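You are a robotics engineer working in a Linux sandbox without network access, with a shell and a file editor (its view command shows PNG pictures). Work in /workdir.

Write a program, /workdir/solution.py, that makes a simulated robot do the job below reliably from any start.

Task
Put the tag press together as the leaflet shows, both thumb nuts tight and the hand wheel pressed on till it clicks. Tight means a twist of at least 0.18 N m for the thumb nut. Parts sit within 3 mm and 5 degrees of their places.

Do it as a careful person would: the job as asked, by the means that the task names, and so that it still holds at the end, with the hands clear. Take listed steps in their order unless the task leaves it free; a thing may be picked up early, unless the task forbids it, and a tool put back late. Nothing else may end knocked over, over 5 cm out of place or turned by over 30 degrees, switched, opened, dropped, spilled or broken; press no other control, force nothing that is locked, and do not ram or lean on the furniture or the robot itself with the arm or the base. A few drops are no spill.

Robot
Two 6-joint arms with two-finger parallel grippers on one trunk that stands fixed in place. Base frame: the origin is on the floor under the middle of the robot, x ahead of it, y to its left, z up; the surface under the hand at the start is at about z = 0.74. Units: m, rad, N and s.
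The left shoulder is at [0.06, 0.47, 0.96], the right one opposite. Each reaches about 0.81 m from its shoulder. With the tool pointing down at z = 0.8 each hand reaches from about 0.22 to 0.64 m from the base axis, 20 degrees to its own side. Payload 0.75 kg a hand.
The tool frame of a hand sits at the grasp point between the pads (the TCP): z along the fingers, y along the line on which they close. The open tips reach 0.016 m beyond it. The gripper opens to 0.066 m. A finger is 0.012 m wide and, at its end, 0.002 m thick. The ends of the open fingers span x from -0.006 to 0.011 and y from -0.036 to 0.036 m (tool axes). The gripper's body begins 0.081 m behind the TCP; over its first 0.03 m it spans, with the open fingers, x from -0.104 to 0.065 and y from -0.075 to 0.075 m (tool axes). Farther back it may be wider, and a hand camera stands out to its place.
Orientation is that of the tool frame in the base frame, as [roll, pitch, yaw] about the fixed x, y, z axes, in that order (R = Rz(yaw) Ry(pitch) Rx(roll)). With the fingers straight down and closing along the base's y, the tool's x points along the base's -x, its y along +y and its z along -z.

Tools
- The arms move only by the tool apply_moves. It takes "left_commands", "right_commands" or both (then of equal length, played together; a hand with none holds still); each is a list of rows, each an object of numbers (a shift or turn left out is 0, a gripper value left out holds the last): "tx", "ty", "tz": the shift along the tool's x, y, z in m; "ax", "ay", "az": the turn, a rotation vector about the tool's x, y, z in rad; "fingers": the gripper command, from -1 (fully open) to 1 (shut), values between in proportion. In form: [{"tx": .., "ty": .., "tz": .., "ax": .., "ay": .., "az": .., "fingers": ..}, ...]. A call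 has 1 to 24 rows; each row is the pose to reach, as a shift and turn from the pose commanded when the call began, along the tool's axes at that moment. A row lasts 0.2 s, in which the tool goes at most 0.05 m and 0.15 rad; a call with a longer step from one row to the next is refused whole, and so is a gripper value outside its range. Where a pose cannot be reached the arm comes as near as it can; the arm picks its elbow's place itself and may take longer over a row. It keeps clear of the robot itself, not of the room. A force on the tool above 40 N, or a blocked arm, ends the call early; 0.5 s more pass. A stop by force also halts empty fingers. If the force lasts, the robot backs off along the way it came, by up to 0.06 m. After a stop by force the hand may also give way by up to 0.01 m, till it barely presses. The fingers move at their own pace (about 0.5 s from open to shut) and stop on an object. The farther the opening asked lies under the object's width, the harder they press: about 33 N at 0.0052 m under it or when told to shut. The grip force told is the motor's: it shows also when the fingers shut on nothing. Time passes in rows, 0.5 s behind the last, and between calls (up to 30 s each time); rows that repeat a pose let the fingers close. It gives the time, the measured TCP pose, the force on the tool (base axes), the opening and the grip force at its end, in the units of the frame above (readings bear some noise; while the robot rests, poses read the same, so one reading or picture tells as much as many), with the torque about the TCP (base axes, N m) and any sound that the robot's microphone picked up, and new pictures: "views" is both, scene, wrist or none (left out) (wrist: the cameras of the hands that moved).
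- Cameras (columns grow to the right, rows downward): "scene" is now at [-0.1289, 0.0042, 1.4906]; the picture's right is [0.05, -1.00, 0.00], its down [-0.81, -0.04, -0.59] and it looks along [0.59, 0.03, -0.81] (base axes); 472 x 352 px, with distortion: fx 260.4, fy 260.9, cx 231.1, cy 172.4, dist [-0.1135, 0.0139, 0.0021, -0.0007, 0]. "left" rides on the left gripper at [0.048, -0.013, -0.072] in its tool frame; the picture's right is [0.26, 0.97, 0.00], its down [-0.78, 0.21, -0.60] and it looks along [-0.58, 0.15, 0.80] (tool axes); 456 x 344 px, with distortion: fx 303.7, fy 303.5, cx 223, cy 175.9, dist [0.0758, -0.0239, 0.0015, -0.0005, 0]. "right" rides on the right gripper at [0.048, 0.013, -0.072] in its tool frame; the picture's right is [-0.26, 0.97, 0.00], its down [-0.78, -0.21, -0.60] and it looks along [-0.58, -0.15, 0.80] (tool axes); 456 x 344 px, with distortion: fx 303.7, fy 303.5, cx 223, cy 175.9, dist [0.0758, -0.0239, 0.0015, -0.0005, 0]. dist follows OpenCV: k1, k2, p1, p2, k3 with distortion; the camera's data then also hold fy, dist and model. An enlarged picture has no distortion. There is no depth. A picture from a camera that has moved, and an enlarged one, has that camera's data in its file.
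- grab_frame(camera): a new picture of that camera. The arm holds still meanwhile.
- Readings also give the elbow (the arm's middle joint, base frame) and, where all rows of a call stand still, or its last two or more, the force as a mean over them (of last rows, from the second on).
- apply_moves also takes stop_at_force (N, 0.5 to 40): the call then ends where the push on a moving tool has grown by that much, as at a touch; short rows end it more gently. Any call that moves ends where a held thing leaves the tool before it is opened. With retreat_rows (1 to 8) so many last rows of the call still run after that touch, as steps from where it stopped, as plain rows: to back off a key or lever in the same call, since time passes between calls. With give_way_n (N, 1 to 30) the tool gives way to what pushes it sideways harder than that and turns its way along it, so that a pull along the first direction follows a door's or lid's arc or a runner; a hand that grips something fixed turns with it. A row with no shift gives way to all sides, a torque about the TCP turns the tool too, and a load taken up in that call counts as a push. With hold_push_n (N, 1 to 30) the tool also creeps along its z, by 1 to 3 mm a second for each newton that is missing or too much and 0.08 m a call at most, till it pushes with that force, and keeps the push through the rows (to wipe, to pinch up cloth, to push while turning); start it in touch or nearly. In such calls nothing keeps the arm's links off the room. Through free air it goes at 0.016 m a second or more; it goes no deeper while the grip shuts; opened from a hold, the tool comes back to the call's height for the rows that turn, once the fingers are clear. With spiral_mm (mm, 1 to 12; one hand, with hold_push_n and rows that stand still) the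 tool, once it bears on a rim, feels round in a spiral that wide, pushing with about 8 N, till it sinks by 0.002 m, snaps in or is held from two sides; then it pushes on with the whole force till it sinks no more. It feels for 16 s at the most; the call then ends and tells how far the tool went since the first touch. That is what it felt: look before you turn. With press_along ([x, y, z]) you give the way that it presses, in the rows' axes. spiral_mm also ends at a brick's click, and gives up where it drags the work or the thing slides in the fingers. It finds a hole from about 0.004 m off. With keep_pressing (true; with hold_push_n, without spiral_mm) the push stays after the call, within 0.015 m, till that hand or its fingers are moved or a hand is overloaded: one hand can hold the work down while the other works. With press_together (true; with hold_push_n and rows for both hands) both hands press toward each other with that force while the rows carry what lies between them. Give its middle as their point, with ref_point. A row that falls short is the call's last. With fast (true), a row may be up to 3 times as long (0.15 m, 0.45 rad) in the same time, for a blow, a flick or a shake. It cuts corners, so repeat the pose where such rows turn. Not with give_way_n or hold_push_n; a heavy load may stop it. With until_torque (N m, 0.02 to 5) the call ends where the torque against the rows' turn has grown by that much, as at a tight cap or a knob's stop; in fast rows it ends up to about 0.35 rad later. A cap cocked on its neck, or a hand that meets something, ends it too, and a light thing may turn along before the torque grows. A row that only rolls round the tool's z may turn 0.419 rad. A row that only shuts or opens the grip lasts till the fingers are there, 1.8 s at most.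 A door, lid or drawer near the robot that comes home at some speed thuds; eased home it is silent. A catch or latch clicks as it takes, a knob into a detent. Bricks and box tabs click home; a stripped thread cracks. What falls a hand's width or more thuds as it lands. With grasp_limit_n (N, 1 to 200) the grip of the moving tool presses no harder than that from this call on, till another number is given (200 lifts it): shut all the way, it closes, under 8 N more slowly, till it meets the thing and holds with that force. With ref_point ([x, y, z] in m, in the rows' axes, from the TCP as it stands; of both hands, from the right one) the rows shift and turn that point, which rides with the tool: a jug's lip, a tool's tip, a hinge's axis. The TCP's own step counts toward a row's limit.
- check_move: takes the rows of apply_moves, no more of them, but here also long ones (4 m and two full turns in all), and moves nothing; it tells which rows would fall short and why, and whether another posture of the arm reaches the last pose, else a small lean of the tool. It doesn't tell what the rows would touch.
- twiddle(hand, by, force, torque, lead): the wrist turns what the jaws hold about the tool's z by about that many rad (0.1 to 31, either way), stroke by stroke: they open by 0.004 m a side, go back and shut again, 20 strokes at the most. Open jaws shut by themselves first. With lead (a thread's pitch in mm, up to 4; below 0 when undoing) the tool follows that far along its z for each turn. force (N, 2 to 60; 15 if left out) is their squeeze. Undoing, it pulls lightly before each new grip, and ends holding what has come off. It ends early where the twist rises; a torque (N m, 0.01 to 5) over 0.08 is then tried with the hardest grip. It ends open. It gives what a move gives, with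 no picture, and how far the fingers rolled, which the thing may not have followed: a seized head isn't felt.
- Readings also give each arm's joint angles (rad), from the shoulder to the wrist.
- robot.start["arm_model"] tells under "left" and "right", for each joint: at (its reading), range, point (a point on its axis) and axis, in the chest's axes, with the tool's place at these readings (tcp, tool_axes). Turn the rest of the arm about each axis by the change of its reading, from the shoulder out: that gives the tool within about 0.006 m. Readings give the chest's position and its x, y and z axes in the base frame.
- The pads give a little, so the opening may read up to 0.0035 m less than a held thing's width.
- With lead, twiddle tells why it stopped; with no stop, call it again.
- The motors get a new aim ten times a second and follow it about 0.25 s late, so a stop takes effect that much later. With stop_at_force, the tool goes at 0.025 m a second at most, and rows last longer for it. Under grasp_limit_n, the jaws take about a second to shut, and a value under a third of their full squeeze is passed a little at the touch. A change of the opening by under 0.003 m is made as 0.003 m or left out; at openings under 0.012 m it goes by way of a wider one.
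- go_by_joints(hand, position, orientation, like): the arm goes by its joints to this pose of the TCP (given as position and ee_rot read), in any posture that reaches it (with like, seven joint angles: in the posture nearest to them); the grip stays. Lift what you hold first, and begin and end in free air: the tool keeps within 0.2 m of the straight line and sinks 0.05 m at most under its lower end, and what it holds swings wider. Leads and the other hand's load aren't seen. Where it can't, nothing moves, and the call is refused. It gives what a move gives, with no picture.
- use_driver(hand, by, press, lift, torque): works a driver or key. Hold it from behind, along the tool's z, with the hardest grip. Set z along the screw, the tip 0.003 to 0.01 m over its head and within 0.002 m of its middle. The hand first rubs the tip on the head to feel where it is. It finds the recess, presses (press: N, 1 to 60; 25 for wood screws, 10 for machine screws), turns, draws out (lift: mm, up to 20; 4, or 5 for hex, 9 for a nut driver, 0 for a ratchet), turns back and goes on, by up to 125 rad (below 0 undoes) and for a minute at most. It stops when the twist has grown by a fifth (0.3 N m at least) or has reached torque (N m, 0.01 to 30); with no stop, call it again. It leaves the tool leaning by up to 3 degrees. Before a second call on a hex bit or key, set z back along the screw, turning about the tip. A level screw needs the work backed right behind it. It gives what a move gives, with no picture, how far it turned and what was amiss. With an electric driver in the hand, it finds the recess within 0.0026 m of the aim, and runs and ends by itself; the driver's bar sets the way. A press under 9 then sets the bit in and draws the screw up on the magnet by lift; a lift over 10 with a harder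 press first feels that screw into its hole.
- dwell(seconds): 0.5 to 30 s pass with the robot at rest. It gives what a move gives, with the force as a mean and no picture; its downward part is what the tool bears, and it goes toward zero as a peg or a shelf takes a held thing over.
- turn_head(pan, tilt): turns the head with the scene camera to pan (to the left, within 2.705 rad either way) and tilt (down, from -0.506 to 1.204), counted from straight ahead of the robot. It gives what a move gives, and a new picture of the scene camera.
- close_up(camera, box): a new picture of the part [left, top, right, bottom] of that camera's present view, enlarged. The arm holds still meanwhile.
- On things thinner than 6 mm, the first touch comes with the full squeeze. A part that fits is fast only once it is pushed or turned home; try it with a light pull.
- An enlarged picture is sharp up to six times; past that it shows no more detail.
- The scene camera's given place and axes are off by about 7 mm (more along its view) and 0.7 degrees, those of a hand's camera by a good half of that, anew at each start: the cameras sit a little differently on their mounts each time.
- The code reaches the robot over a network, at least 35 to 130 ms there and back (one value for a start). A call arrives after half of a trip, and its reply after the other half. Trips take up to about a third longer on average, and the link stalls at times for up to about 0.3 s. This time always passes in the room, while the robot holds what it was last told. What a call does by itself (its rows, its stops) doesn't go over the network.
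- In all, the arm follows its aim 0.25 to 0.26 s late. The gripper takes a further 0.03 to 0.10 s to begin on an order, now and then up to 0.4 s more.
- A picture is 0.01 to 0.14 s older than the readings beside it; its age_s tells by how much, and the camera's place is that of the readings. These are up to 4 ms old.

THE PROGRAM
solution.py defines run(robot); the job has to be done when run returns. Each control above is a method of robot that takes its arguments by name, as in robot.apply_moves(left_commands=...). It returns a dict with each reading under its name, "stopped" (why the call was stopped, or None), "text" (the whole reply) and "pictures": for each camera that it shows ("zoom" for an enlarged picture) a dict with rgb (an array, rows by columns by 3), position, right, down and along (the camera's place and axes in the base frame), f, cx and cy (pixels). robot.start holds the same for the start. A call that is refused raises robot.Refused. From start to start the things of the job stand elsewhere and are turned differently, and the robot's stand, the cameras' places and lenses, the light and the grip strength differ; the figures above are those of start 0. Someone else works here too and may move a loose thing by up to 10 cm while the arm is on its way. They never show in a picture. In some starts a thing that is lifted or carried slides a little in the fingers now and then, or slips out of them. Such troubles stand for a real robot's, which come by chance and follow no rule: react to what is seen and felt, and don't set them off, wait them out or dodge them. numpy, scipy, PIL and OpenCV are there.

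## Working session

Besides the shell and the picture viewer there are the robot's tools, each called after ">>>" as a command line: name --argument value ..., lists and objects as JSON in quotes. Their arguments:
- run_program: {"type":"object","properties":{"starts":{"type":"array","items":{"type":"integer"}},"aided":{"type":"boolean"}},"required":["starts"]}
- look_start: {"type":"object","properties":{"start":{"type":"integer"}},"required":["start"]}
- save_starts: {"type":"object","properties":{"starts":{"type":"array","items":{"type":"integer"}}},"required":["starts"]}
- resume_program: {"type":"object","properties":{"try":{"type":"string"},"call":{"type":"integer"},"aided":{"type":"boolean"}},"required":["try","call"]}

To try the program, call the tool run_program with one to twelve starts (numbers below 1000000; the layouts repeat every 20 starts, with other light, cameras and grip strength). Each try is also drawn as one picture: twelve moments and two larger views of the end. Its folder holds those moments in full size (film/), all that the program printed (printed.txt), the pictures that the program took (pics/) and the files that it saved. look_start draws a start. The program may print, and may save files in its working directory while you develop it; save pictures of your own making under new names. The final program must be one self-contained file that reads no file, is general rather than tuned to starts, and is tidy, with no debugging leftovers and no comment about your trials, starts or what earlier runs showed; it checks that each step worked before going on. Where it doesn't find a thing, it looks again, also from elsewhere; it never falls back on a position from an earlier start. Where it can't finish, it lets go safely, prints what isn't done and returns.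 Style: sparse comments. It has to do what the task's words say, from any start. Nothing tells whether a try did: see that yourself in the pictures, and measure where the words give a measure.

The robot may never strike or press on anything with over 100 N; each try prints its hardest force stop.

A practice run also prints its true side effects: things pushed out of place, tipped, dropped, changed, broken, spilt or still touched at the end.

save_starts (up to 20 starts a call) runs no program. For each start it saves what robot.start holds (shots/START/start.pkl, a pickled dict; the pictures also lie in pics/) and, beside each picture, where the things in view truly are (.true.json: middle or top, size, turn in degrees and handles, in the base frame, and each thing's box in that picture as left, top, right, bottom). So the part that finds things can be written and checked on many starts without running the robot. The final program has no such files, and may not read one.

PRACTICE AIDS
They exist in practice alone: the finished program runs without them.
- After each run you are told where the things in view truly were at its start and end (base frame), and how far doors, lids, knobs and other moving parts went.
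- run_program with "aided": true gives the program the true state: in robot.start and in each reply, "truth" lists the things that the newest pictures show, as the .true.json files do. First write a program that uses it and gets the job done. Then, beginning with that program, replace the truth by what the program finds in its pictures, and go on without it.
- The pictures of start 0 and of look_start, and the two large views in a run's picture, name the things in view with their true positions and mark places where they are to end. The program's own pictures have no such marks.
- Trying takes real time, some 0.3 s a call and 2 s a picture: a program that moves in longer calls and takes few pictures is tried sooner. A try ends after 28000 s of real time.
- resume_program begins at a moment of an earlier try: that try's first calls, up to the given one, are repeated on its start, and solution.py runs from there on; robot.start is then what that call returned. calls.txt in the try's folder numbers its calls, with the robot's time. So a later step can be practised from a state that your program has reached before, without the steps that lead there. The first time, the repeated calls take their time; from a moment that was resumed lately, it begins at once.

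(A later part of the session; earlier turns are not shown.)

```bash
cd /workdir && cat src/f_arm.py src/g_scene.py
```

```text
# ---------------------------------------------------------------- the arms

class Trouble(Exception):
    """A step went wrong in a way that another try may mend."""


class Slipped(Trouble):
    """A held part has left the fingers."""


class Arm:
    """One arm. Poses are true ones in the frame's axes; joint angles are those of the readings."""
    # joint offsets, base, camera mount, sag of shoulder, elbow and wrist
    UNCERTAIN = np.r_[np.array([1, 1, 1, 2, 2, 3]) * DEG, 10, 10, 10, np.array([0.4, 0.4, 0.8]) * DEG,
                      5, 5, 5, np.full(3, 0.5 * DEG), np.full(4, 0.5 * DEG)]
    # how far the joints hang below their command, and how far friction holds them back either way
    SAG = np.array([0, 0.5, 0.3, 0, 0, 0]) * DEG
    PLAY = np.array([[-0.24, -0.8, -0.4, -0.04, -0.12, -0.28], [0.24, 0.42, 0.28, 0.04, 0.12, 0.28]]) * DEG
    STIFFNESS = np.array([72, 140, 133, 36, 36, 18])

    def __init__(self, robot, name):
        start = robot.start
        self.robot, self.name = robot, name
        self.side = 1 if name == 'left' else -1
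        chest = pose(1000 * np.array(start['chest position']), np.array(start['chest axes']).T)
        self.chain = Chain(start['arm_model'][name], chest)
        self.read(start)
        self.aim, self.play_range, self.fingers = self.q, self.PLAY.copy(), -1.0
        self.lens = View(start['pictures'][name])
        self.told_mount = inv(self.reading) @ self.lens.told
        self.mount, self.origin, self.nudge = self.told_mount, np.eye(4), np.eye(4)
        self.errors, self.sightings = np.zeros(len(self.UNCERTAIN)), []
        self.held = self.grip = self.in_hand = None
        self._hands, self.busy, self.heard = {}, False, ''
        self.home = self.chain.inverse(pose((270, 420 * self.side, 1000), DOWN))[0]

    def read(self, reply):
        get = lambda key: np.array(reply[f'{self.name}_{key}'], float)
        self.reading = pose(1000 * get('position'), Rotation.from_euler('xyz', get('ee_rot')).as_matrix())
        q, joints = self.chain.inverse(self.reading)[0], get('joint angles')[Chain.JOINTS]
        self.q = q if np.abs(q - joints).max() < 0.02 else joints
        self.width, self.moment, self.reply = 1000 * float(get('width')), get('moment'), reply
        self.force = get('mean force' if f'{self.name}_mean force' in reply else 'ft_force')

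    # calibration

    def bent(self, q, errors):
        _, points, axes = self.chain.frames(q)
        lever = np.cross(points[5] - points, -EZ)
        sag = (lever * axes).sum(1)[1:5] / [500, 300, 100, 100]
        return errors[:6] + np.r_[0, errors[18:] * sag, 0]

    def base(self, errors):
        return pose(self.chain.shoulder) @ screw(errors[6:12]) @ pose(-self.chain.shoulder)

    def model(self, q, errors):
        """The camera's pose in the robot's base frame."""
        return self.base(errors) @ self.chain.forward(q + self.bent(q, errors)) @ self.told_mount @ screw(errors[12:18])

    def camera(self, q=None):
        return self.origin @ self.nudge @ self.model(self.q if q is None else q, self.errors)

    def tool(self, q=None):
        return self.camera(q) @ inv(self.mount)

    def rough_joints(self, T):
        """Joint angles for one tool pose or many, sag left out, and the reach left over."""
        e = self.errors
        q, spare = self.chain.inverse(inv(self.origin @ self.nudge @ self.base(e)) @ T @ self.mount
                                      @ inv(self.told_mount @ screw(e[12:18])))
        return q - e[:6], spare

    def joints(self, T):
        q = self.rough_joints(T)[0]
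        return q + self.errors[:6] - self.bent(q + self.errors[:6] - self.bent(q, self.errors), self.errors)

    def strain(self, T):
        """How awkward it is to hold the tool so: 0 is easy, infinite is out of reach."""
        q, spare = self.rough_joints(T)
        room = np.minimum(q - self.chain.limits[:, 0], self.chain.limits[:, 1] - q).min(-1) / DEG
        bend, roll = q[..., 4] / DEG, np.abs(q[..., 3]) / DEG
        cost = sum(np.maximum(1 - x, 0) ** 2 * 3 for x in ((spare - 4) / 30, (room - 6) / 20, (bend - 12) / 25))
        return np.where((spare > 4) & (room > 6) & (bend > 12) & (roll < 125), cost, np.inf)

    def within_reach(self, T):
        """The pose, drawn toward the shoulder if it lies too far out."""
        for _ in range(3):
            spare = self.rough_joints(T)[1]
            if spare < 3.5:
                inward = apply(self.origin, self.chain.shoulder) - apply(T, self.chain.wrist)
                T = pose(unit(inward * [1, 1, 0]) * (4 - spare)) @ T
        return T

    def calibrate(self, camera, info):
        """Takes in the camera's measured pose; info is in the camera's axes."""
        camera, floor = inv(self.origin) @ camera, np.linalg.inv(spread(0.25, 0.12))
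        weight = np.linalg.cholesky(np.linalg.inv(np.linalg.inv(info + spread(30, 10)) + floor)).T
        self.sightings = [s for s in self.sightings if np.abs(s[0] - self.q).max() > 3 * DEG][-15:]
        self.sightings.append((self.q, inv(camera), weight))

        def misfit(x):
            return np.concatenate([w @ twist(back @ self.model(q, x * self.UNCERTAIN))
                                   for q, back, w in self.sightings] + [x])

        x = self.errors / self.UNCERTAIN
        for _ in range(2 if len(self.sightings) < 4 else 1):
            r = misfit(x)
            J = np.array([misfit(x + d) - r for d in 1e-3 * np.eye(len(x))]).T / 1e-3
            x = x - np.linalg.lstsq(J, r, rcond=None)[0]
        self.errors = x * self.UNCERTAIN
        model = self.model(self.q, self.errors)
        rest = np.linalg.solve(info + spread(0.4, 0.15), info @ twist(inv(model) @ camera))
        self.nudge = model @ screw(rest) @ inv(model)

    def hand(self, width=None):
        """The fingers' shape, the palm's shape, and points on both."""
        width = round(self.width if width is None else width)
        if width not in self._hands:
            fingers, palm = finger_solids(width), palm_solids(self.told_mount[:3, 3])
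            self._hands[width] = (Shape(fingers), Shape(palm), surface_points(fingers, 4), surface_points(palm, 10))
        return self._hands[width]

    def bulk(self):
        """Points on the hand and on what it holds, in the tool's axes."""
        held = [apply(self.in_hand, self.held.kind.points)] if self.held else []
        return np.vstack([self.hand()[2][::3], self.hand()[3]] + held)

    # moving

    def tension(self):
        """How far the motors' aims lead the joints, going by the force that they report."""
        _, points, axes = self.chain.frames(self.q)
        torque = np.r_[np.cross(axes[:3], points[4] - points[:3]) @ self.force / 1000, axes[3:] @ self.moment]
        return -torque / self.STIFFNESS * [1, 1, 1, 0.3, 1, 1]

    def play(self, aims, free=False, **options):
        """Sends joint aims, one row each, and lets the arm settle. Returns why the call was stopped, if it was."""
        aims, start = list(aims) + [aims[-1]] * 2, self.aim
        for end in range((len(aims) - 1) % 24 + 1, len(aims) + 1, 24):
            back, rows = inv(self.chain.forward(self.aim - self.SAG)), []
            for aim in aims[max(end - 24, 0):end]:
                x = twist(back @ self.chain.forward(aim - self.SAG)) * [0.001, 0.001, 0.001, 1, 1, 1]
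                rows.append(dict(zip(('tx', 'ty', 'tz', 'ax', 'ay', 'az', 'fingers'), map(float, [*x, self.fingers]))))
            self.read(self.robot.apply_moves(**{f'{self.name}_commands': rows}, **options))
            self.heard += ''.join(line for line in self.reply['text'].splitlines() if line.startswith('heard'))
            if said(self): note('  said', self.name, said(self))  #dev
            self.aim = aims[end - 1]
            if self.reply['stopped']:
                self.aim = self.q + self.tension()
                return self.reply['stopped']
        trust = min(0.4 + 2 * np.abs(self.aim - start)[:5].max(), 1) * np.repeat([1, free], 3)
        self.aim = self.aim + trust * (self.q + self.tension() - self.aim)
        return None

    def rows_along(self, aims, pace):
        """Fills in aims on the way, at most pace mm a row. A pace over 50 makes fast rows."""
        rows, last, most = [], self.aim, np.array([46, 0.138]) * (3 if pace > 50 else 1)
        for aim in aims:
            x = twist(inv(self.chain.forward(last)) @ self.chain.forward(aim))
            n = int(max(np.linalg.norm(x[:3]) / pace, np.linalg.norm(aim - last) / (0.03 + pace / 300))) + 1
            while True:
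                part = [last + (aim - last) * k / n for k in range(n + 1)]
                T = [self.chain.forward(q - self.SAG) for q in part]
                steps = np.array([twist(inv(a) @ b) for a, b in zip(T, T[1:])]).reshape(n, 2, 3)
                if (np.linalg.norm(steps, axis=2) < most).all():
                    break
                n += 1
            rows += part[1:]
            last = aim
        return rows

    def wind_up(self, force, point):
        """How far the aims must lead the joints for a point in the hand to push with this force."""
        T, points, axes = self.chain.frames(self.q)
        return np.cross(axes, apply(T, point) - points) @ (force @ self.origin[:3, :3]) / 1000 / self.STIFFNESS

    def aims_for(self, path, force=None):
        """Aims for a path of joint angles, each joint led by what its friction and the force take."""
        lead, last, aims = np.clip(self.aim - self.q, *self.play_range), self.q, []
        load = 0 if force is None else self.wind_up(force, self.in_hand[:3, 3] if self.held else PAD)
        for q in path:
            moves = np.abs(q - last) > 0.08 * DEG
            lead, last = np.where(moves, np.where(q < last, *self.play_range), lead), np.where(moves, q, last)
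            aims.append(q + lead + load)
        return aims

    def line(self, A, B, step=12.0):
        """Joint angles along the straight way from tool pose A to B."""
        x = twist(inv(A) @ B)
        n = int(max(np.linalg.norm(x[:3]) / step, np.linalg.norm(x[3:]) / 0.08)) + 1
        return [self.joints(self.within_reach(A @ screw(x * (k + 1) / n))) for k in range(n)]

    def run(self, path, pace, force=None):
        """Follows a path of joint angles. Without a force it lies in free air, and teaches the joints' friction."""
        last = path[-1] - ([self.q] + path)[-2]
        stopped = self.play(self.rows_along(self.aims_for(path, force), pace), force is None, fast=pace > 50)
        if self.has_lost_hold():
            raise Slipped(f'the {self.held.kind.name} slipped out of the fingers')
        if stopped:
            raise Trouble(f'the {self.name} arm was stopped: {stopped}')
        if force is None:
            felt = np.clip(self.tension(), 2 * self.PLAY[0], 2 * self.PLAY[1])
            self.play_range += 0.2 * (np.outer(SIDES, last) > 0.5 * DEG) * (felt - self.play_range)

    def has_lost_hold(self):
        return self.held is not None and self.width < self.grip.width - 8

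    def push_more(self, force):
        return self.play(self.rows_along([self.aim + self.wind_up(force, PAD)], 3))

    def move(self, T, pace=13.0, force=None):
        self.run(self.line(self.tool(), T), pace, force)

    def ease(self):
        """Stops pushing."""
        self.play(self.rows_along([self.q + self.play_range.mean(0)], 10))

    def set_opening(self, width):
        self.fingers = float(np.clip(1 - 2 * width / FULL_OPENING, -1, 1))

    def open_to(self, width):
        self.set_opening(width)
        self.play([self.aim])

    def look(self):
        return View(self.robot.grab_frame(camera=self.name)['pictures'][self.name])


# ---------------------------------------------------------------- finding things with the scene camera

class Scene:
    """Where everything is. The frame's axes serve as the world's: the board's top is at height 0."""
    NEAR = (-20, 0), (-20, 200), (-20, -220)
    FAR = (-230, 230), (-230, -230), (0, 480), (0, -480)

    def __init__(self, robot):
        self.robot, self.parts, self.stands = robot, [], []
        self.wide = self.camera = self.board_tone = None
        self.press, self.board = FRAME, WORLD

    def things(self, *skip):
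        return [(FRAME, WORLD)] + [(p.kind.shape, p.T) for p in self.parts if p not in skip]

    def seated(self):
        return [p for p in self.parts if p.seat is not None]

    def loose(self):
        """The parts that don't belong to the landmark."""
        return [(p.kind.shape, p.T) for p in self.parts if p.seat is None or p.kind in (NUT, WHEEL)]

    def update_press(self):
        """The frame and the parts in it, as one landmark."""
        inside = [s.moved(p.T) for p in self.seated() if p.kind not in (NUT, WHEEL) for s in p.kind.shape.solids]
        self.press = Shape(FRAME.solids + inside, pitch=2.5)

    def beyond_board(self, P):
        """How far points lie outside the board's edges, along x and along y."""
        return np.abs(P[..., :2] - apply(self.board, (*BOARD_MIDDLE, 0))[:2]) - BOARD_HALF

    def support(self, xy):
        """The height of the top that a thing would lie on there."""
        column = np.c_[np.tile(xy[:2], (112, 1)), np.arange(112) + 0.5]
        solid = self.press.holds(column)
        if solid.any():
            return column[solid, 2].max() + 0.5
        return 0.0 if self.beyond_board(xy).max() < 0 else -BOARD_THICKNESS

    def close_up(self, pixel, zoom):
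        size = np.array([self.wide.w, self.wide.h])
        half = size / zoom / 2
        middle = np.clip(pixel, half, size - half)
        box = [int(v) for v in np.r_[middle - half, middle + half]]
        return View(self.robot.close_up(camera='scene', box=box)['pictures']['zoom'])

    def close_up_of(self, point, zoom=4):
        return self.close_up(self.wide.project(apply(inv(self.camera), point)), zoom)

    def find_frame(self):
        """Places the scene camera by the frame. Returns the pose of the robot's base."""
        for pan, tilt in ((0, 0.95), (0.5, 0.9), (-0.5, 0.9), (0, 0.7)):
            self.wide = wide = View(self.robot.turn_head(pan=pan, tilt=tilt)['pictures']['scene'])
            tone = wide.tone - np.median(wide.tone, (0, 1))
            pink = cv2.blur(((tone[..., 1] > 0.3) & (tone[..., 2] < 0)).astype(np.float32), (21, 21))
            for row, col in peaks(pink, 3, 21):
                view = self.close_up(np.array([col, row]), 4)
                middle = on_level(wide, wide.told, (col, row), TABLE_HEIGHT + 40)
                guesses = [pose((*middle[:2], TABLE_HEIGHT + BOARD_THICKNESS), rot(EZ * yaw * DEG))
                           for yaw in range(-40, 41, 5)]
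                fit = search((view, view.told, []), FRAME, guesses, 40, spread((30, 30, 8), (0.8, 0.8, 10)))[0]
                snap('frame', view, view.told, [(FRAME, fit.T)], f'{fit.score:.2f}')  #dev
                if fit.score > 0.43:
                    level = pose((*fit.T[:2, 3], TABLE_HEIGHT + BOARD_THICKNESS), rot(EZ * yaw_of(fit.T)))
                    self.camera = inv(fit.T) @ view.told
                    bare = view.cover(BOARD, inv(self.camera)) & ~view.cover(FRAME, inv(self.camera))
                    self.board_tone = np.median(view.tone[bare], 0)
                    return inv(level)
        raise Trouble('the press frame was not found')

    def foreground(self, view):
        """The pixels that show neither board, table, frame nor a seated part."""
        back, tone = inv(self.camera), view.tone - self.board_tone
        board = view.cover(BOARD, back @ self.board).astype(np.uint8)
        table = np.median(tone[board == 0], 0) if (board == 0).any() else np.zeros(3)
        rim = np.ones((7, 7), np.uint8)
        known = (cv2.dilate(board, rim) > 0) & (np.linalg.norm(tone / (0.3, 0.06, 0.06), axis=2) < 1)
        known |= (cv2.erode(board, rim) == 0) & (np.linalg.norm((tone - table) / (0.17, 0.07, 0.07), axis=2) < 1)
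        for shape, T, colour in [(FRAME, WORLD, PINK)] + [(p.kind.shape, p.T, p.kind.colour) for p in self.seated()]:
            known |= (cv2.dilate(view.cover(shape, back @ T).astype(np.uint8), rim) > 0) & (likeness(tone, colour) > 0.02)
        return ~known & view.cover(WORK_AREA, back @ self.board)

    def lying_poses(self, kind, view, cam, pixel, step):
        """The poses in which a part seen at this pixel may lie."""
        guesses = []
        for lie in kind.lies:
            turned = [turn(EZ, yaw) @ lie for yaw in kind.yaws(lie, step)]
            for level in LEVELS:
                spot = on_level(view, cam, pixel, level + lie[2, 3])
                if any(abs(self.support(spot[:2] + d) - level) < 2 for d in ((0, 0), (8, 8), (-8, 8), (8, -8), (-8, -8))):
                    guesses += [pose((*spot[:2], level or kind.lift)) @ T for T in turned]
            spot = on_level(view, cam, pixel, lie[2, 3] - 2)
            beyond = self.beyond_board(spot)
            for k in np.nonzero(beyond > -kind.radius)[0]:
                if lie is kind.lies[0] and beyond.max() < kind.radius < 40:
                    axis = np.cross(EZ, np.eye(3)[k] * np.sign(spot[k]))
                    guesses += [pose(spot, rot(axis * tilt * DEG) @ T[:3, :3]) for T in turned for tilt in (20, 40)]
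        return guesses

    def candidates(self, kind, view, free):
        match = likeness(view.tone - self.board_tone, kind.colour)
        size = int(min(kind.radius, 40) * 1.3 * view.f[0] / np.linalg.norm(self.camera[:3, 3])) | 1
        near, far = (cv2.GaussianBlur((match * free).astype(np.float32), (0, 0), size / k) for k in (3, 1))
        blurred = near - 1.5 * far
        found = []
        for row, col in peaks(blurred, 4 + len(kind.seats), size):
            if blurred[row, col] < 0.05:
                break
            guesses = self.lying_poses(kind, view, self.camera, (col, row), 15 if kind.radius < 40 else 6)
            shot = view, self.camera, [(s, T, 0.5) for s, T in self.things()]
            for fit in search(shot, kind.shape, guesses or [WORLD], int(kind.radius / 2 + 6),
                              spread((15, 15, 1.5), (4, 4, 15)), keep=8):
                covered = view.cover(kind.shape, inv(self.camera) @ fit.T)
                whole = view.inside(view.project(apply(inv(self.camera) @ fit.T, kind.shape.points))).mean()
                around = (cv2.dilate(covered.astype(np.uint8), np.ones((13, 13), np.uint8)) > 0) & ~covered
                if covered.any():
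                    fit.score *= whole * np.sqrt(min(1, (match * (0.3 + 0.7 * free))[covered].mean() / 0.55))
                    fit.score *= 1 - (match * free)[around].mean()
                    found.append(fit)
        return found

    def survey(self):
        """Looks for every part that is not yet in its seat."""
        views = []
        for spots in (self.NEAR, self.FAR):
            views += [self.close_up_of((*spot, 20)) for spot in spots]
            self.parts = self.seated()
            free = [self.foreground(view) for view in views]
            for kind in (BED, BRIDGE, WHEEL, BLOCK, BLACK_ROLLER, NUT, BEARING, STEEL_ROLLER):
                if not self.missing(kind):
                    continue
                fits = [fit for view, mask in zip(views, free) for fit in self.candidates(kind, view, mask)]
                for fit in sorted(fits, key=lambda f: -f.score):
                    core = apply(fit.T, 0.8 * kind.points[::5])
                    if any(s.holds(apply(inv(T), core)).mean() > 0.08 for s, T in self.things()):
                        continue
                    note('survey', kind.name, fit.score, fit.count, tw(fit.T), 'taken' if fit.score > 0.3 and self.missing(kind) else '')  #dev
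                    if fit.score < 0.3 or not self.missing(kind):
                        break
                    self.parts.append(Part(kind, fit.T))
                    for view, mask in zip(views, free):
                        mask &= ~view.cover(kind.shape, inv(self.camera) @ fit.T)
            if not any(self.missing(kind) for kind in KINDS):
                break
        self.stands = self.stands or [(p.kind.stand, pose((*p.T[:2, 3], 0), rot(EZ * yaw_of(p.T))))
                                      for p in self.parts if p.kind.stand]
        for view in views[1:]: snap('survey', view, self.camera, self.things())  #dev

    def missing(self, kind):
        return len(kind.seats) - sum(p.kind is kind for p in self.parts)
```

```bash
cd /workdir && cat src/h_bench.py src/i_plan.py
```

```text
# ---------------------------------------------------------------- moving among the things, and the hands' cameras

class Bench(Scene):
    def __init__(self, robot):
        super().__init__(robot)
        self.arms, self.origin = [Arm(robot, 'left'), Arm(robot, 'right')], None

    def set_origin(self, origin):
        self.origin = origin
        for arm in self.arms:
            arm.origin = origin

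    def track_frame(self):
        """Takes note if the frame has slid. Returns whether it was seen."""
        view = self.close_up_of((0, 0, 40))
        shot = view, self.camera, [(s, T, 0.6) for s, T in self.loose()]
        fit = search(shot, self.press, [WORLD], 24, spread((15, 15, 0.05), (0.02, 0.02, 4)), keep=2)[0]
        note('track', fit.score, fit.count, tw(fit.T))  #dev
        if fit.score > 0.36 and np.linalg.norm(twist(fit.T) * [1, 1, 0, 0, 0, 100]) > 0.8:
            self.shift_world(inv(pose((*fit.T[:2, 3], 0), rot(EZ * yaw_of(fit.T)))))
        return fit.score > 0.36

    def shift_world(self, back):
        self.camera, self.board = back @ self.camera, back @ self.board
        self.set_origin(back @ self.origin)
        self.stands = [(shape, back @ T) for shape, T in self.stands]
        for part in self.parts:
            part.T = back @ part.T if part.seat is None else part.T

    def gap(self, P, *skip):
        """How near the points come to anything, up to 20 mm."""
        x, _, z = apply(inv(self.board), P).T
        gap = min(20, z.min() + BOARD_THICKNESS, (LEAFLET_FOOT + LEAFLET_LEAN * z - x).min() + 5)
        for shape, T in [(BOARD, self.board)] + self.stands + self.things(*skip):
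            Q = apply(inv(T), P)
            near = ((Q > shape.low - gap) & (Q < shape.high + gap)).all(1)
            if near.any():
                gap = min(gap, shape.depth(Q[near]).min())
        return gap

    def hand_gaps(self, arm, T, width, part=None):
        """The room round the fingers, and round the rest of the hand, but for the part itself."""
        fingers, _, on_fingers, on_palm = arm.hand(width)
        corners = apply(inv(T), np.vstack([apply(U, shape.points) for shape, U in self.things(part)]))
        corners = corners[(np.abs(corners) < 85).all(1)]
        poke = fingers.depth(corners).min() if len(corners) else 20
        return min(poke, self.gap(apply(T, on_fingers), part)), self.gap(apply(T, on_palm), part)

    def travel(self, arm, T):
        """Takes the tool to a pose in free air, over whatever is in the way."""
        for other in self.arms:
            if other is not arm and not other.busy:
                self.park(other)
        P, start = arm.bulk(), arm.tool()
        ends = [(apply(U, P), self.gap(apply(U, P))) for U in (start, T)]
        for height in (0, 25, 50, 75, 100, 120, 140, 165, 200):
            A, B = (arm.within_reach(raised(U, max(0, height - Q[:, 2].min()))) for U, (Q, _) in zip((start, T), ends))
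            a, b = arm.joints(A), arm.joints(B)
            n = int(np.abs(b - a) @ [600, 600, 450, 200, 200, 120] / 22) + 1
            across = [a + (b - a) * (k + 1) / n for k in range(n)]
            up, down = arm.line(start, A, 20), arm.line(B, T, 20)
            needs = [min(ends[0][1] - 1.5, 4)] * len(up) + [min(ends[1][1] - 1.5, 4)] * len(down)
            needs += [min(14, ends[0][1] - 1 + 8 * k + height / 10, ends[1][1] - 1 + height / 10 + 8 * (n - 1 - k))
                      for k in range(n)]
            if all(self.gap(apply(arm.tool(q), P)) > need for q, need in zip(up + down + across, needs)):
                break
        note('travel', arm.name, tw(T), 'height', height)  #dev
        pace = 25 if arm.held else 40
        arm.run(up[-1:] + across[-1:] if len(up) < 3 else up + across[-1:], pace)
        if np.abs(offset(T, B)[:3]).max() > 1:
            arm.move(T, 20)

    def park(self, arm):
        if np.abs(arm.q - arm.home).max() > 5 * DEG:
            if self.origin is None:
                arm.run([arm.home], 40)
            else:
                arms, self.arms = self.arms, [arm]
                try:
                    self.travel(arm, arm.tool(arm.home))
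                finally:
                    self.arms = arms

    def shot(self, arm, view, things):
        """A hand's picture, with the things that may hide what is sought in it."""
        tool = arm.tool()
        others = [(arm.hand()[0], tool, 1.5)] + [(s, T, 0.6) for s, T in things]
        if arm.held:
            others.append((arm.held.kind.shape, tool @ arm.in_hand, 1.0))
        return view, arm.camera(), others

    def sight(self, arm, view, least=110, wide=False):
        """Corrects the arm's calibration by what its camera shows of the frame."""
        shot = self.shot(arm, view, self.loose())
        if len(arm.sightings) < 3:
            about = [shot[1] @ pose((0, 0, d)) @ turn(EZ, a * DEG) @ inv(shot[1]) for a in (-6, -3, 0, 3, 6) for d in (-12, 0, 12)]
            fit = search(shot, self.press, about, 60, spread(20, 5), keep=6)[0]
        else:
            fit = search(shot, self.press, [WORLD], 30 if wide else 16, spread(3, 1), keep=3 if wide else 2)[0]
        good = fit.count > least and fit.score > 0.42
        if fit.count > least: snap('sight', view, shot[1], [(self.press, fit.T, shot[2])], f'{fit.score:.2f} {fit.count} {tw(fit.T).round(1)}')  #dev
        if good:
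            camera = inv(fit.T) @ shot[1]
            R, t = camera[:3, :3], camera[:3, 3]
            carry = np.block([[R, np.cross(np.eye(3), t) @ R], [0 * R, R]])
            arm.calibrate(camera, carry.T @ fit.info @ carry)
        return good

    def sight_near(self, arm, T):
        """Corrects the calibration from the nearest place to this pose where the frame shows past the held part."""
        P, best = arm.bulk(), (-np.inf, None)
        around = [(arm.hand()[0], inv(arm.mount), 1.5), (arm.held.kind.shape, inv(arm.mount) @ arm.in_hand, 1.0)]
        steps = [(np.array([x, y, z]), a) for x in range(-75, 76, 25) for y in range(-75, 76, 25) for z in (5, 35) for a in (0, 22)]
        for far, shift, lean in sorted((2.5 * np.linalg.norm(s) + 3 * a, tuple(s), a) for s, a in steps):
            U = pose(shift) @ T @ turn(EY, lean * DEG)
            if 260 - far < best[0]:
                break
            if arm.strain(U) < 4 and self.gap(apply(U, P)) > 10:
                seen = min(len(arm.lens.outline(self.press, inv(U @ arm.mount), around)[0]), 260)
                if seen > 110 and seen - far > best[0]:
                    best = seen - far, U
        note('sight_near', best[0], best[1] is not None and tw(inv(T) @ best[1]))  #dev
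        if best[1] is not None:
            self.travel(arm, best[1])
            self.sight(arm, arm.look(), wide=True)

    def calibrate(self, arm):
        """Looks at the frame from several sides, to learn where the hand and its camera truly are."""
        shoulder, stances = unit(apply(self.origin, arm.chain.shoulder) * [1, 1, 0]), []
        for yaw in range(-180, 180, 20):
            options = []
            for tilt in range(0, 51, 10):
                R = rot(np.cross(EZ, shoulder) * tilt * DEG) @ rot(EZ * yaw * DEG) @ DOWN
                T = pose((0, 0, 55), R) @ pose(-arm.mount[:3, 3] - 230 * arm.mount[:3, 2])
                T = raised(T, max(0, 150 - apply(T, arm.bulk())[:, 2].min()))
                if apply(T, arm.bulk())[:, 0].max() < 170:
                    options.append((arm.strain(T) + tilt / 100, tilt, T))
            if options and min(options)[0] < 2:
                stances.append(min(options)[2])
        stances.sort(key=lambda T: arm.joints(T)[5])
        chosen = np.linspace(0, len(stances) - 1, 5).round().astype(int) if stances else []
        views = []
        for k, index in enumerate(list(chosen) + list(range(1, len(stances), 3))):
            arm.set_opening((FULL_OPENING, 44, 24)[k % 3])
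            self.travel(arm, stances[index])
            views.append((arm.look(), finger_tips(arm.width)))
            if self.sight(arm, views[-1][0]) and len(arm.sightings) >= 5:
                break
        if len(arm.sightings) < 3:
            arm.sightings = []
            raise Trouble(f'the {arm.name} hand could not see the frame')
        arm.mount = pose(-self.find_fingers(arm, views)) @ arm.told_mount
        note('calibrated', arm.name, arm.errors[:6] / DEG, arm.errors[6:9], arm.errors[9:12] / DEG, arm.errors[12:15], arm.errors[15:] / DEG)  #dev

    @staticmethod
    def find_fingers(arm, views):
        """How far the fingertips lie from where the hand's camera expects them."""
        shots = [((view, arm.told_mount, []), tips) for view, tips in views]
        depths = [pose(d * arm.told_mount[:3, 2]) for d in range(-24, 25, 2)]
        guesses = [fit.T for shot, tips in shots for fit in search(shot, tips, depths, 40, spread(6, 0.05), keep=8)[:3]]
        trials = [[refine([shot], tips, T, spread(0.7, 0.05), reaches=(3, 2)) for shot, tips in shots] for T in guesses]
        best = max(trials, key=lambda fits: sum(fit.score for fit in fits))
        info = [fit.info[:3, :3] + 0.1 * np.eye(3) for fit in best]
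        for fits in sorted(trials, key=lambda fits: -sum(fit.score for fit in fits))[:6]: note('tips', np.array([f.score for f in fits]), np.mean([f.T[:3, 3] for f in fits], 0), np.std([f.T[:3, 3] for f in fits], 0))  #dev
        for (shot, tips), fit in zip(shots, best): snap('tips', shot[0], shot[1], [(tips, fit.T)], f'{fit.score:.2f}')  #dev
        return np.linalg.solve(sum(info), sum(w @ fit.T[:3, 3] for w, fit in zip(info, best)))

    def locate(self, arm, part, known=False):
        """Finds a loose part exactly, in a picture from the hand."""
        kind, view = part.kind, arm.look()
        self.sight(arm, view, 240)
        shot, cam = self.shot(arm, view, self.things(part)), arm.camera()
        pixel = view.project(apply(inv(cam), part.T[:3, 3]))
        prior = spread((12, 12, 3), (5, 5, 12))
        fit = search(shot, kind.shape, [part.T], 36, prior, blur=3)[0]
        guesses = [] if known else self.lying_poses(kind, view, cam, pixel, 15 if kind.radius < 40 else 5)
        if guesses:
            other = search(shot, kind.shape, guesses, 36, prior, keep=10, blur=3)[0]
            other.T = kind.nearest(other.T, part.T)
            alike = np.linalg.norm(offset(other.T, part.T)[3:]) < 60 * DEG
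            note('  locate', fit.score, fit.count, 'other', other.score, other.count, alike)  #dev
            fit = other if other.score > fit.score + (0 if alike else 0.1) else fit
        flat, angle = kind.levelled(fit.T)
        level = min(LEVELS + (kind.lift,), key=lambda z: abs(fit.T[2, 3] - flat[2, 3] - z))
        if angle < 6 * DEG and abs(fit.T[2, 3] - flat[2, 3] - level) < 3.5:
            lying = refine([shot], kind.shape, fit.T, spread((5, 5, 0.3), (0.3, 0.3, 5)), raised(flat, level), (4, 2, 2))
            fit = lying if lying.score > 0.85 * fit.score else fit
        snap('locate', view, cam, [(kind.shape, fit.T, shot[2])], f'{fit.score:.2f} {fit.count} {(offset(fit.T, part.T) * [1, 1, 1, 57, 57, 57]).round(1)}')  #dev
        if fit.score < 0.33 or fit.count < 40:
            raise Trouble(f'the {kind.name} is not where it was seen')
        part.T = fit.T

    def check_hold(self, arm, view):
        """Measures how the held part sits in the fingers. Returns how far it had moved there."""
        kind, before = arm.held.kind, arm.in_hand
        shot = view, arm.mount, [(arm.hand()[0], WORLD, 1.2)]
        kept = refine([shot], kind.shape, before, spread((1.2, 0.5, 1.2), (0.8, 2, 0.8)))
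        turned = [pose(PAD) @ turn(EY, a * DEG) @ pose(-PAD) @ before for a in range(-24, 25, 4)]
        slid = search(shot, kind.shape, turned, 30, spread((6, 0.7, 6), (1, 5, 1)), keep=5)[0]
        fit = slid if slid.score * slid.count > 1.15 * kept.score * kept.count and slid.score > 0.35 else kept
        snap('hold', view, arm.mount, [(kind.shape, fit.T, shot[2])], f'{kept.score:.2f} {slid.score:.2f} {fit.count} {(offset(fit.T, before) * [1, 1, 1, 57, 57, 57]).round(1)}')  #dev
        if fit.score > 0.25:
            arm.in_hand = fit.T
        return np.linalg.norm(apply(arm.in_hand, kind.points) - apply(before, kind.points), axis=1).max()


# ---------------------------------------------------------------- choosing hands and grips

def viewing(tool, T):
    """One tool pose or many, drawn back and aside till the camera has a part at T in full view."""
    seen = np.einsum('...ji,...j->...i', tool[..., :3, :3], T[:3, 3] - tool[..., :3, 3])
    view = tool.copy()
    view[..., :3, 3] += tool[..., :3, 0] * (np.clip(seen[..., :1], -25, 25) + 22) - 55 * tool[..., :3, 2]
    return view


def opening(width, T):
    """How wide the fingers open round a part at T: there is less room inside the frame."""
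    return min(width + (6 if (np.abs(T[:2, 3]) < (40, 55)).all() else 11), FULL_OPENING)


class Stop:
    """A pose that a part may be taken from or brought to, with the cost of each hand, grip and twin there."""

    def __init__(self, bench, part, T, role, tools=None, arms=None, slack=0.0):
        self.bench, self.part, self.T, self.role, self.arms = bench, part, T, role, arms or bench.arms
        self.slack = slack
        kind = part.kind
        self.tools = T @ (kind.tools if tools is None else tools)
        self.cost = np.full((len(self.arms),) + self.tools.shape[:2], np.inf)
        self.checked = np.zeros(self.cost.shape, bool)
        for a, arm in enumerate(self.arms):
            lowest = (self.tools[..., 2, :3] @ arm.hand(30)[1].points.T).min(-1) + self.tools[..., 2, 3]
            tilt = np.arccos(np.clip(self.tools[..., :3, 2] @ (kind.way if role == 'seat' else -EZ), -1, 1)) / DEG
            use = (lowest > -3) & (tilt < 66) & (role != 'seat' or kind.way[1] * arm.side <= 0)
            if use.any():
                strain = np.max([arm.strain(U) for U in self.way(self.tools[use])], 0)
                self.cost[a][use] = strain + (tilt[use] / 60) ** 2

    def way(self, H):
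        """The tool poses that go with gripping there."""
        kind = self.part.kind
        if self.role != 'seat':
            return [H, raised(H, 20), viewing(H, self.T)]
        return [pose(-kind.way * d) @ H for d in np.linspace(0, kind.rims[0] + 12, 4)]

    def check(self, a, g, t, width):
        """Adds what the hand would come near to the cost. Returns whether that was known already."""
        if self.checked[a, g, t]:
            return True
        self.checked[a, g, t] = True
        arm, H, seated = self.arms[a], self.tools[g, t], self.role == 'seat'
        own = self.part.kind.shape.depth(apply(inv(self.T) @ H, arm.hand(width)[3])).min()
        fingers, palm = 20, own + 1
        for k, U in enumerate(self.way(H)):
            looking = not seated and k == 2
            f, p = self.bench.hand_gaps(arm, U, FULL_OPENING if looking else opening(width, self.T), self.part)
            fingers, palm = min(fingers, f - 6 * looking), min(palm, p - 4 * looking)
            if fingers < 0.4 - self.slack or palm < 3.5 - self.slack:
                self.cost[a, g, t] = np.inf
                return False
        self.cost[a, g, t] += 3 * max(1 - fingers / 5, 0) ** 2 + 3 * max(1 - palm / 14, 0) ** 2
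        return False


def free_spots(bench, part, lies):
    """Poses in which the part could be put down on the board."""
    kind, found = part.kind, []
    for x in (-122, -70, -15, 40):
        for y in range(-200, 201, 40):
            for lie in lies:
                for yaw in kind.yaws(lie, 30):
                    T = pose((x, y, 0)) @ turn(EZ, yaw) @ lie
                    P = apply(T, kind.points[::3]) * [1, 1, 0.2] + [0, 0, 12]
                    if bench.beyond_board(P).max() < -4 and bench.gap(P, part) > 11:
                        found.append(T)
    return found


def best_route(start, between, goals):
    """The cheapest chain of moves from start to a goal, each as (from, to, arm, grip), and its cost."""
    grips = start.part.kind.grips
    extra = np.array([g.cost for g in grips]) + 2.5
    stops = [start] + between + goals
    costs = np.array([s.cost.min(-1) for s in stops])
    while True:
        reached, trail, best = np.r_[0, np.full(len(stops) - 1, np.inf)], [], (np.inf, 0, 0)
        for hop in range(4 if between else 1):
            reached[1 + len(between):] = np.inf
            taken = (reached[:, None, None] + costs + extra).reshape(len(stops), -1)
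            brought = taken.min(0) + costs.reshape(len(stops), -1)
            trail.append((brought.argmin(1), taken.argmin(0)))
            reached = np.r_[np.inf, brought.min(1)[1:]]
            goal = 1 + len(between) + reached[1 + len(between):].argmin()
            best = min(best, (reached[goal], hop, goal))
        total, hop, to = best
        if not np.isfinite(total):
            return [], total
        route, known = [], True
        for hold, source in trail[hop::-1]:
            a, g = divmod(hold[to], len(grips))
            for k in (to, source[hold[to]]):
                known &= stops[k].check(a, g, stops[k].cost[a, g].argmin(), grips[g].width)
                costs[k, a, g] = stops[k].cost[a, g].min()
            route.insert(0, (stops[source[hold[to]]], stops[to], a, g))
            to = source[hold[to]]
        if known:
            return route, total


class Move:
    """One part to be carried by one hand to a seat or to a spot on the way."""

    def __init__(self, route, cost):
        start, self.to, a, g = route[0]
        self.part, self.arm, self.cost, self.hops = start.part, start.arms[a], cost, len(route)
        self.grip, self.tool = self.part.kind.grips[g], start.tools[g, start.cost[a, g].argmin()]


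class Planner:
    """Plans for one part; what lies round its seats and spots is worked out once."""

    def __init__(self, bench, part):
        self.bench, self.part, self.between = bench, part, None
        taken = [p.seat for p in bench.seated() if p.kind is part.kind]
        self.goals = [Stop(bench, part, T, 'seat') for k, T in enumerate(part.kind.seats) if k not in taken]

    def plan(self, stay=None, direct=False):
        part, kind = self.part, self.part.kind
        start = Stop(self.bench, part, part.T, 'start')
        if stay:
            q = stay.rough_joints(viewing(start.tools, part.T))[0]
            start.cost += 1.0
            start.cost[self.bench.arms.index(stay)] -= np.exp(-np.abs(q - stay.q).max(-1) / (12 * DEG))
        route, cost = best_route(start, [], self.goals)
        if cost > 9 and not direct:
            if self.between is None:
                flat, _ = kind.levelled(part.T)
                lies = kind.lies[:1] if abs(flat[2, 3] - kind.lies[0][2, 3]) < 0.1 and flat[2, 2] > 0 else kind.lies[:3]
                self.between = [Stop(self.bench, part, T, 'spot') for T in free_spots(self.bench, part, lies)]
            route, cost = best_route(start, self.between, self.goals)
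        return Move(route, cost) if route else None


def best_sweep(bench, nut):
    """The hand, and its poses 10 degrees apart, that make the longest easy stroke on a nut."""
    best = -np.inf, None, None
    for arm in bench.arms:
        for tilt in range(-50, 51, 5):
            grip = Grip((0, 0, NUT_GRIP), FLATS, rot(FLATS * tilt * DEG) @ -EZ, 27).T
            tools = np.array([nut.T @ turn(EZ, -a * DEG) @ grip for a in range(0, 720, 10)])
            strain = np.maximum(arm.strain(tools), arm.strain(raised(tools, 20)))
            for k in np.nonzero(strain[:36] < 5)[0]:
                if bench.gap(apply(raised(tools[k], NUT_HOME - nut.T[2, 3]), arm.hand(NUT_OPENING)[3]), nut) < 10:
                    strain[k::36] = np.inf
            smooth = np.abs(np.diff(arm.rough_joints(tools)[0], axis=0)).max(1) < 30 * DEG
            for first in range(0, 36, 3):
                for last in range(first + 6, first + 34, 3):
                    if smooth[first:last].all() and strain[first:last + 1].max() < 5:
                        merit = np.log(last - first) - abs(tilt) / 60 - strain[first:last + 1].max() / 8
                        if merit > best[0]:
                            best = merit, arm, tools[first:last + 1]
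    if best[1] is None:
        raise Trouble('no hand can turn the thumb nut')
    return best[1:]
```

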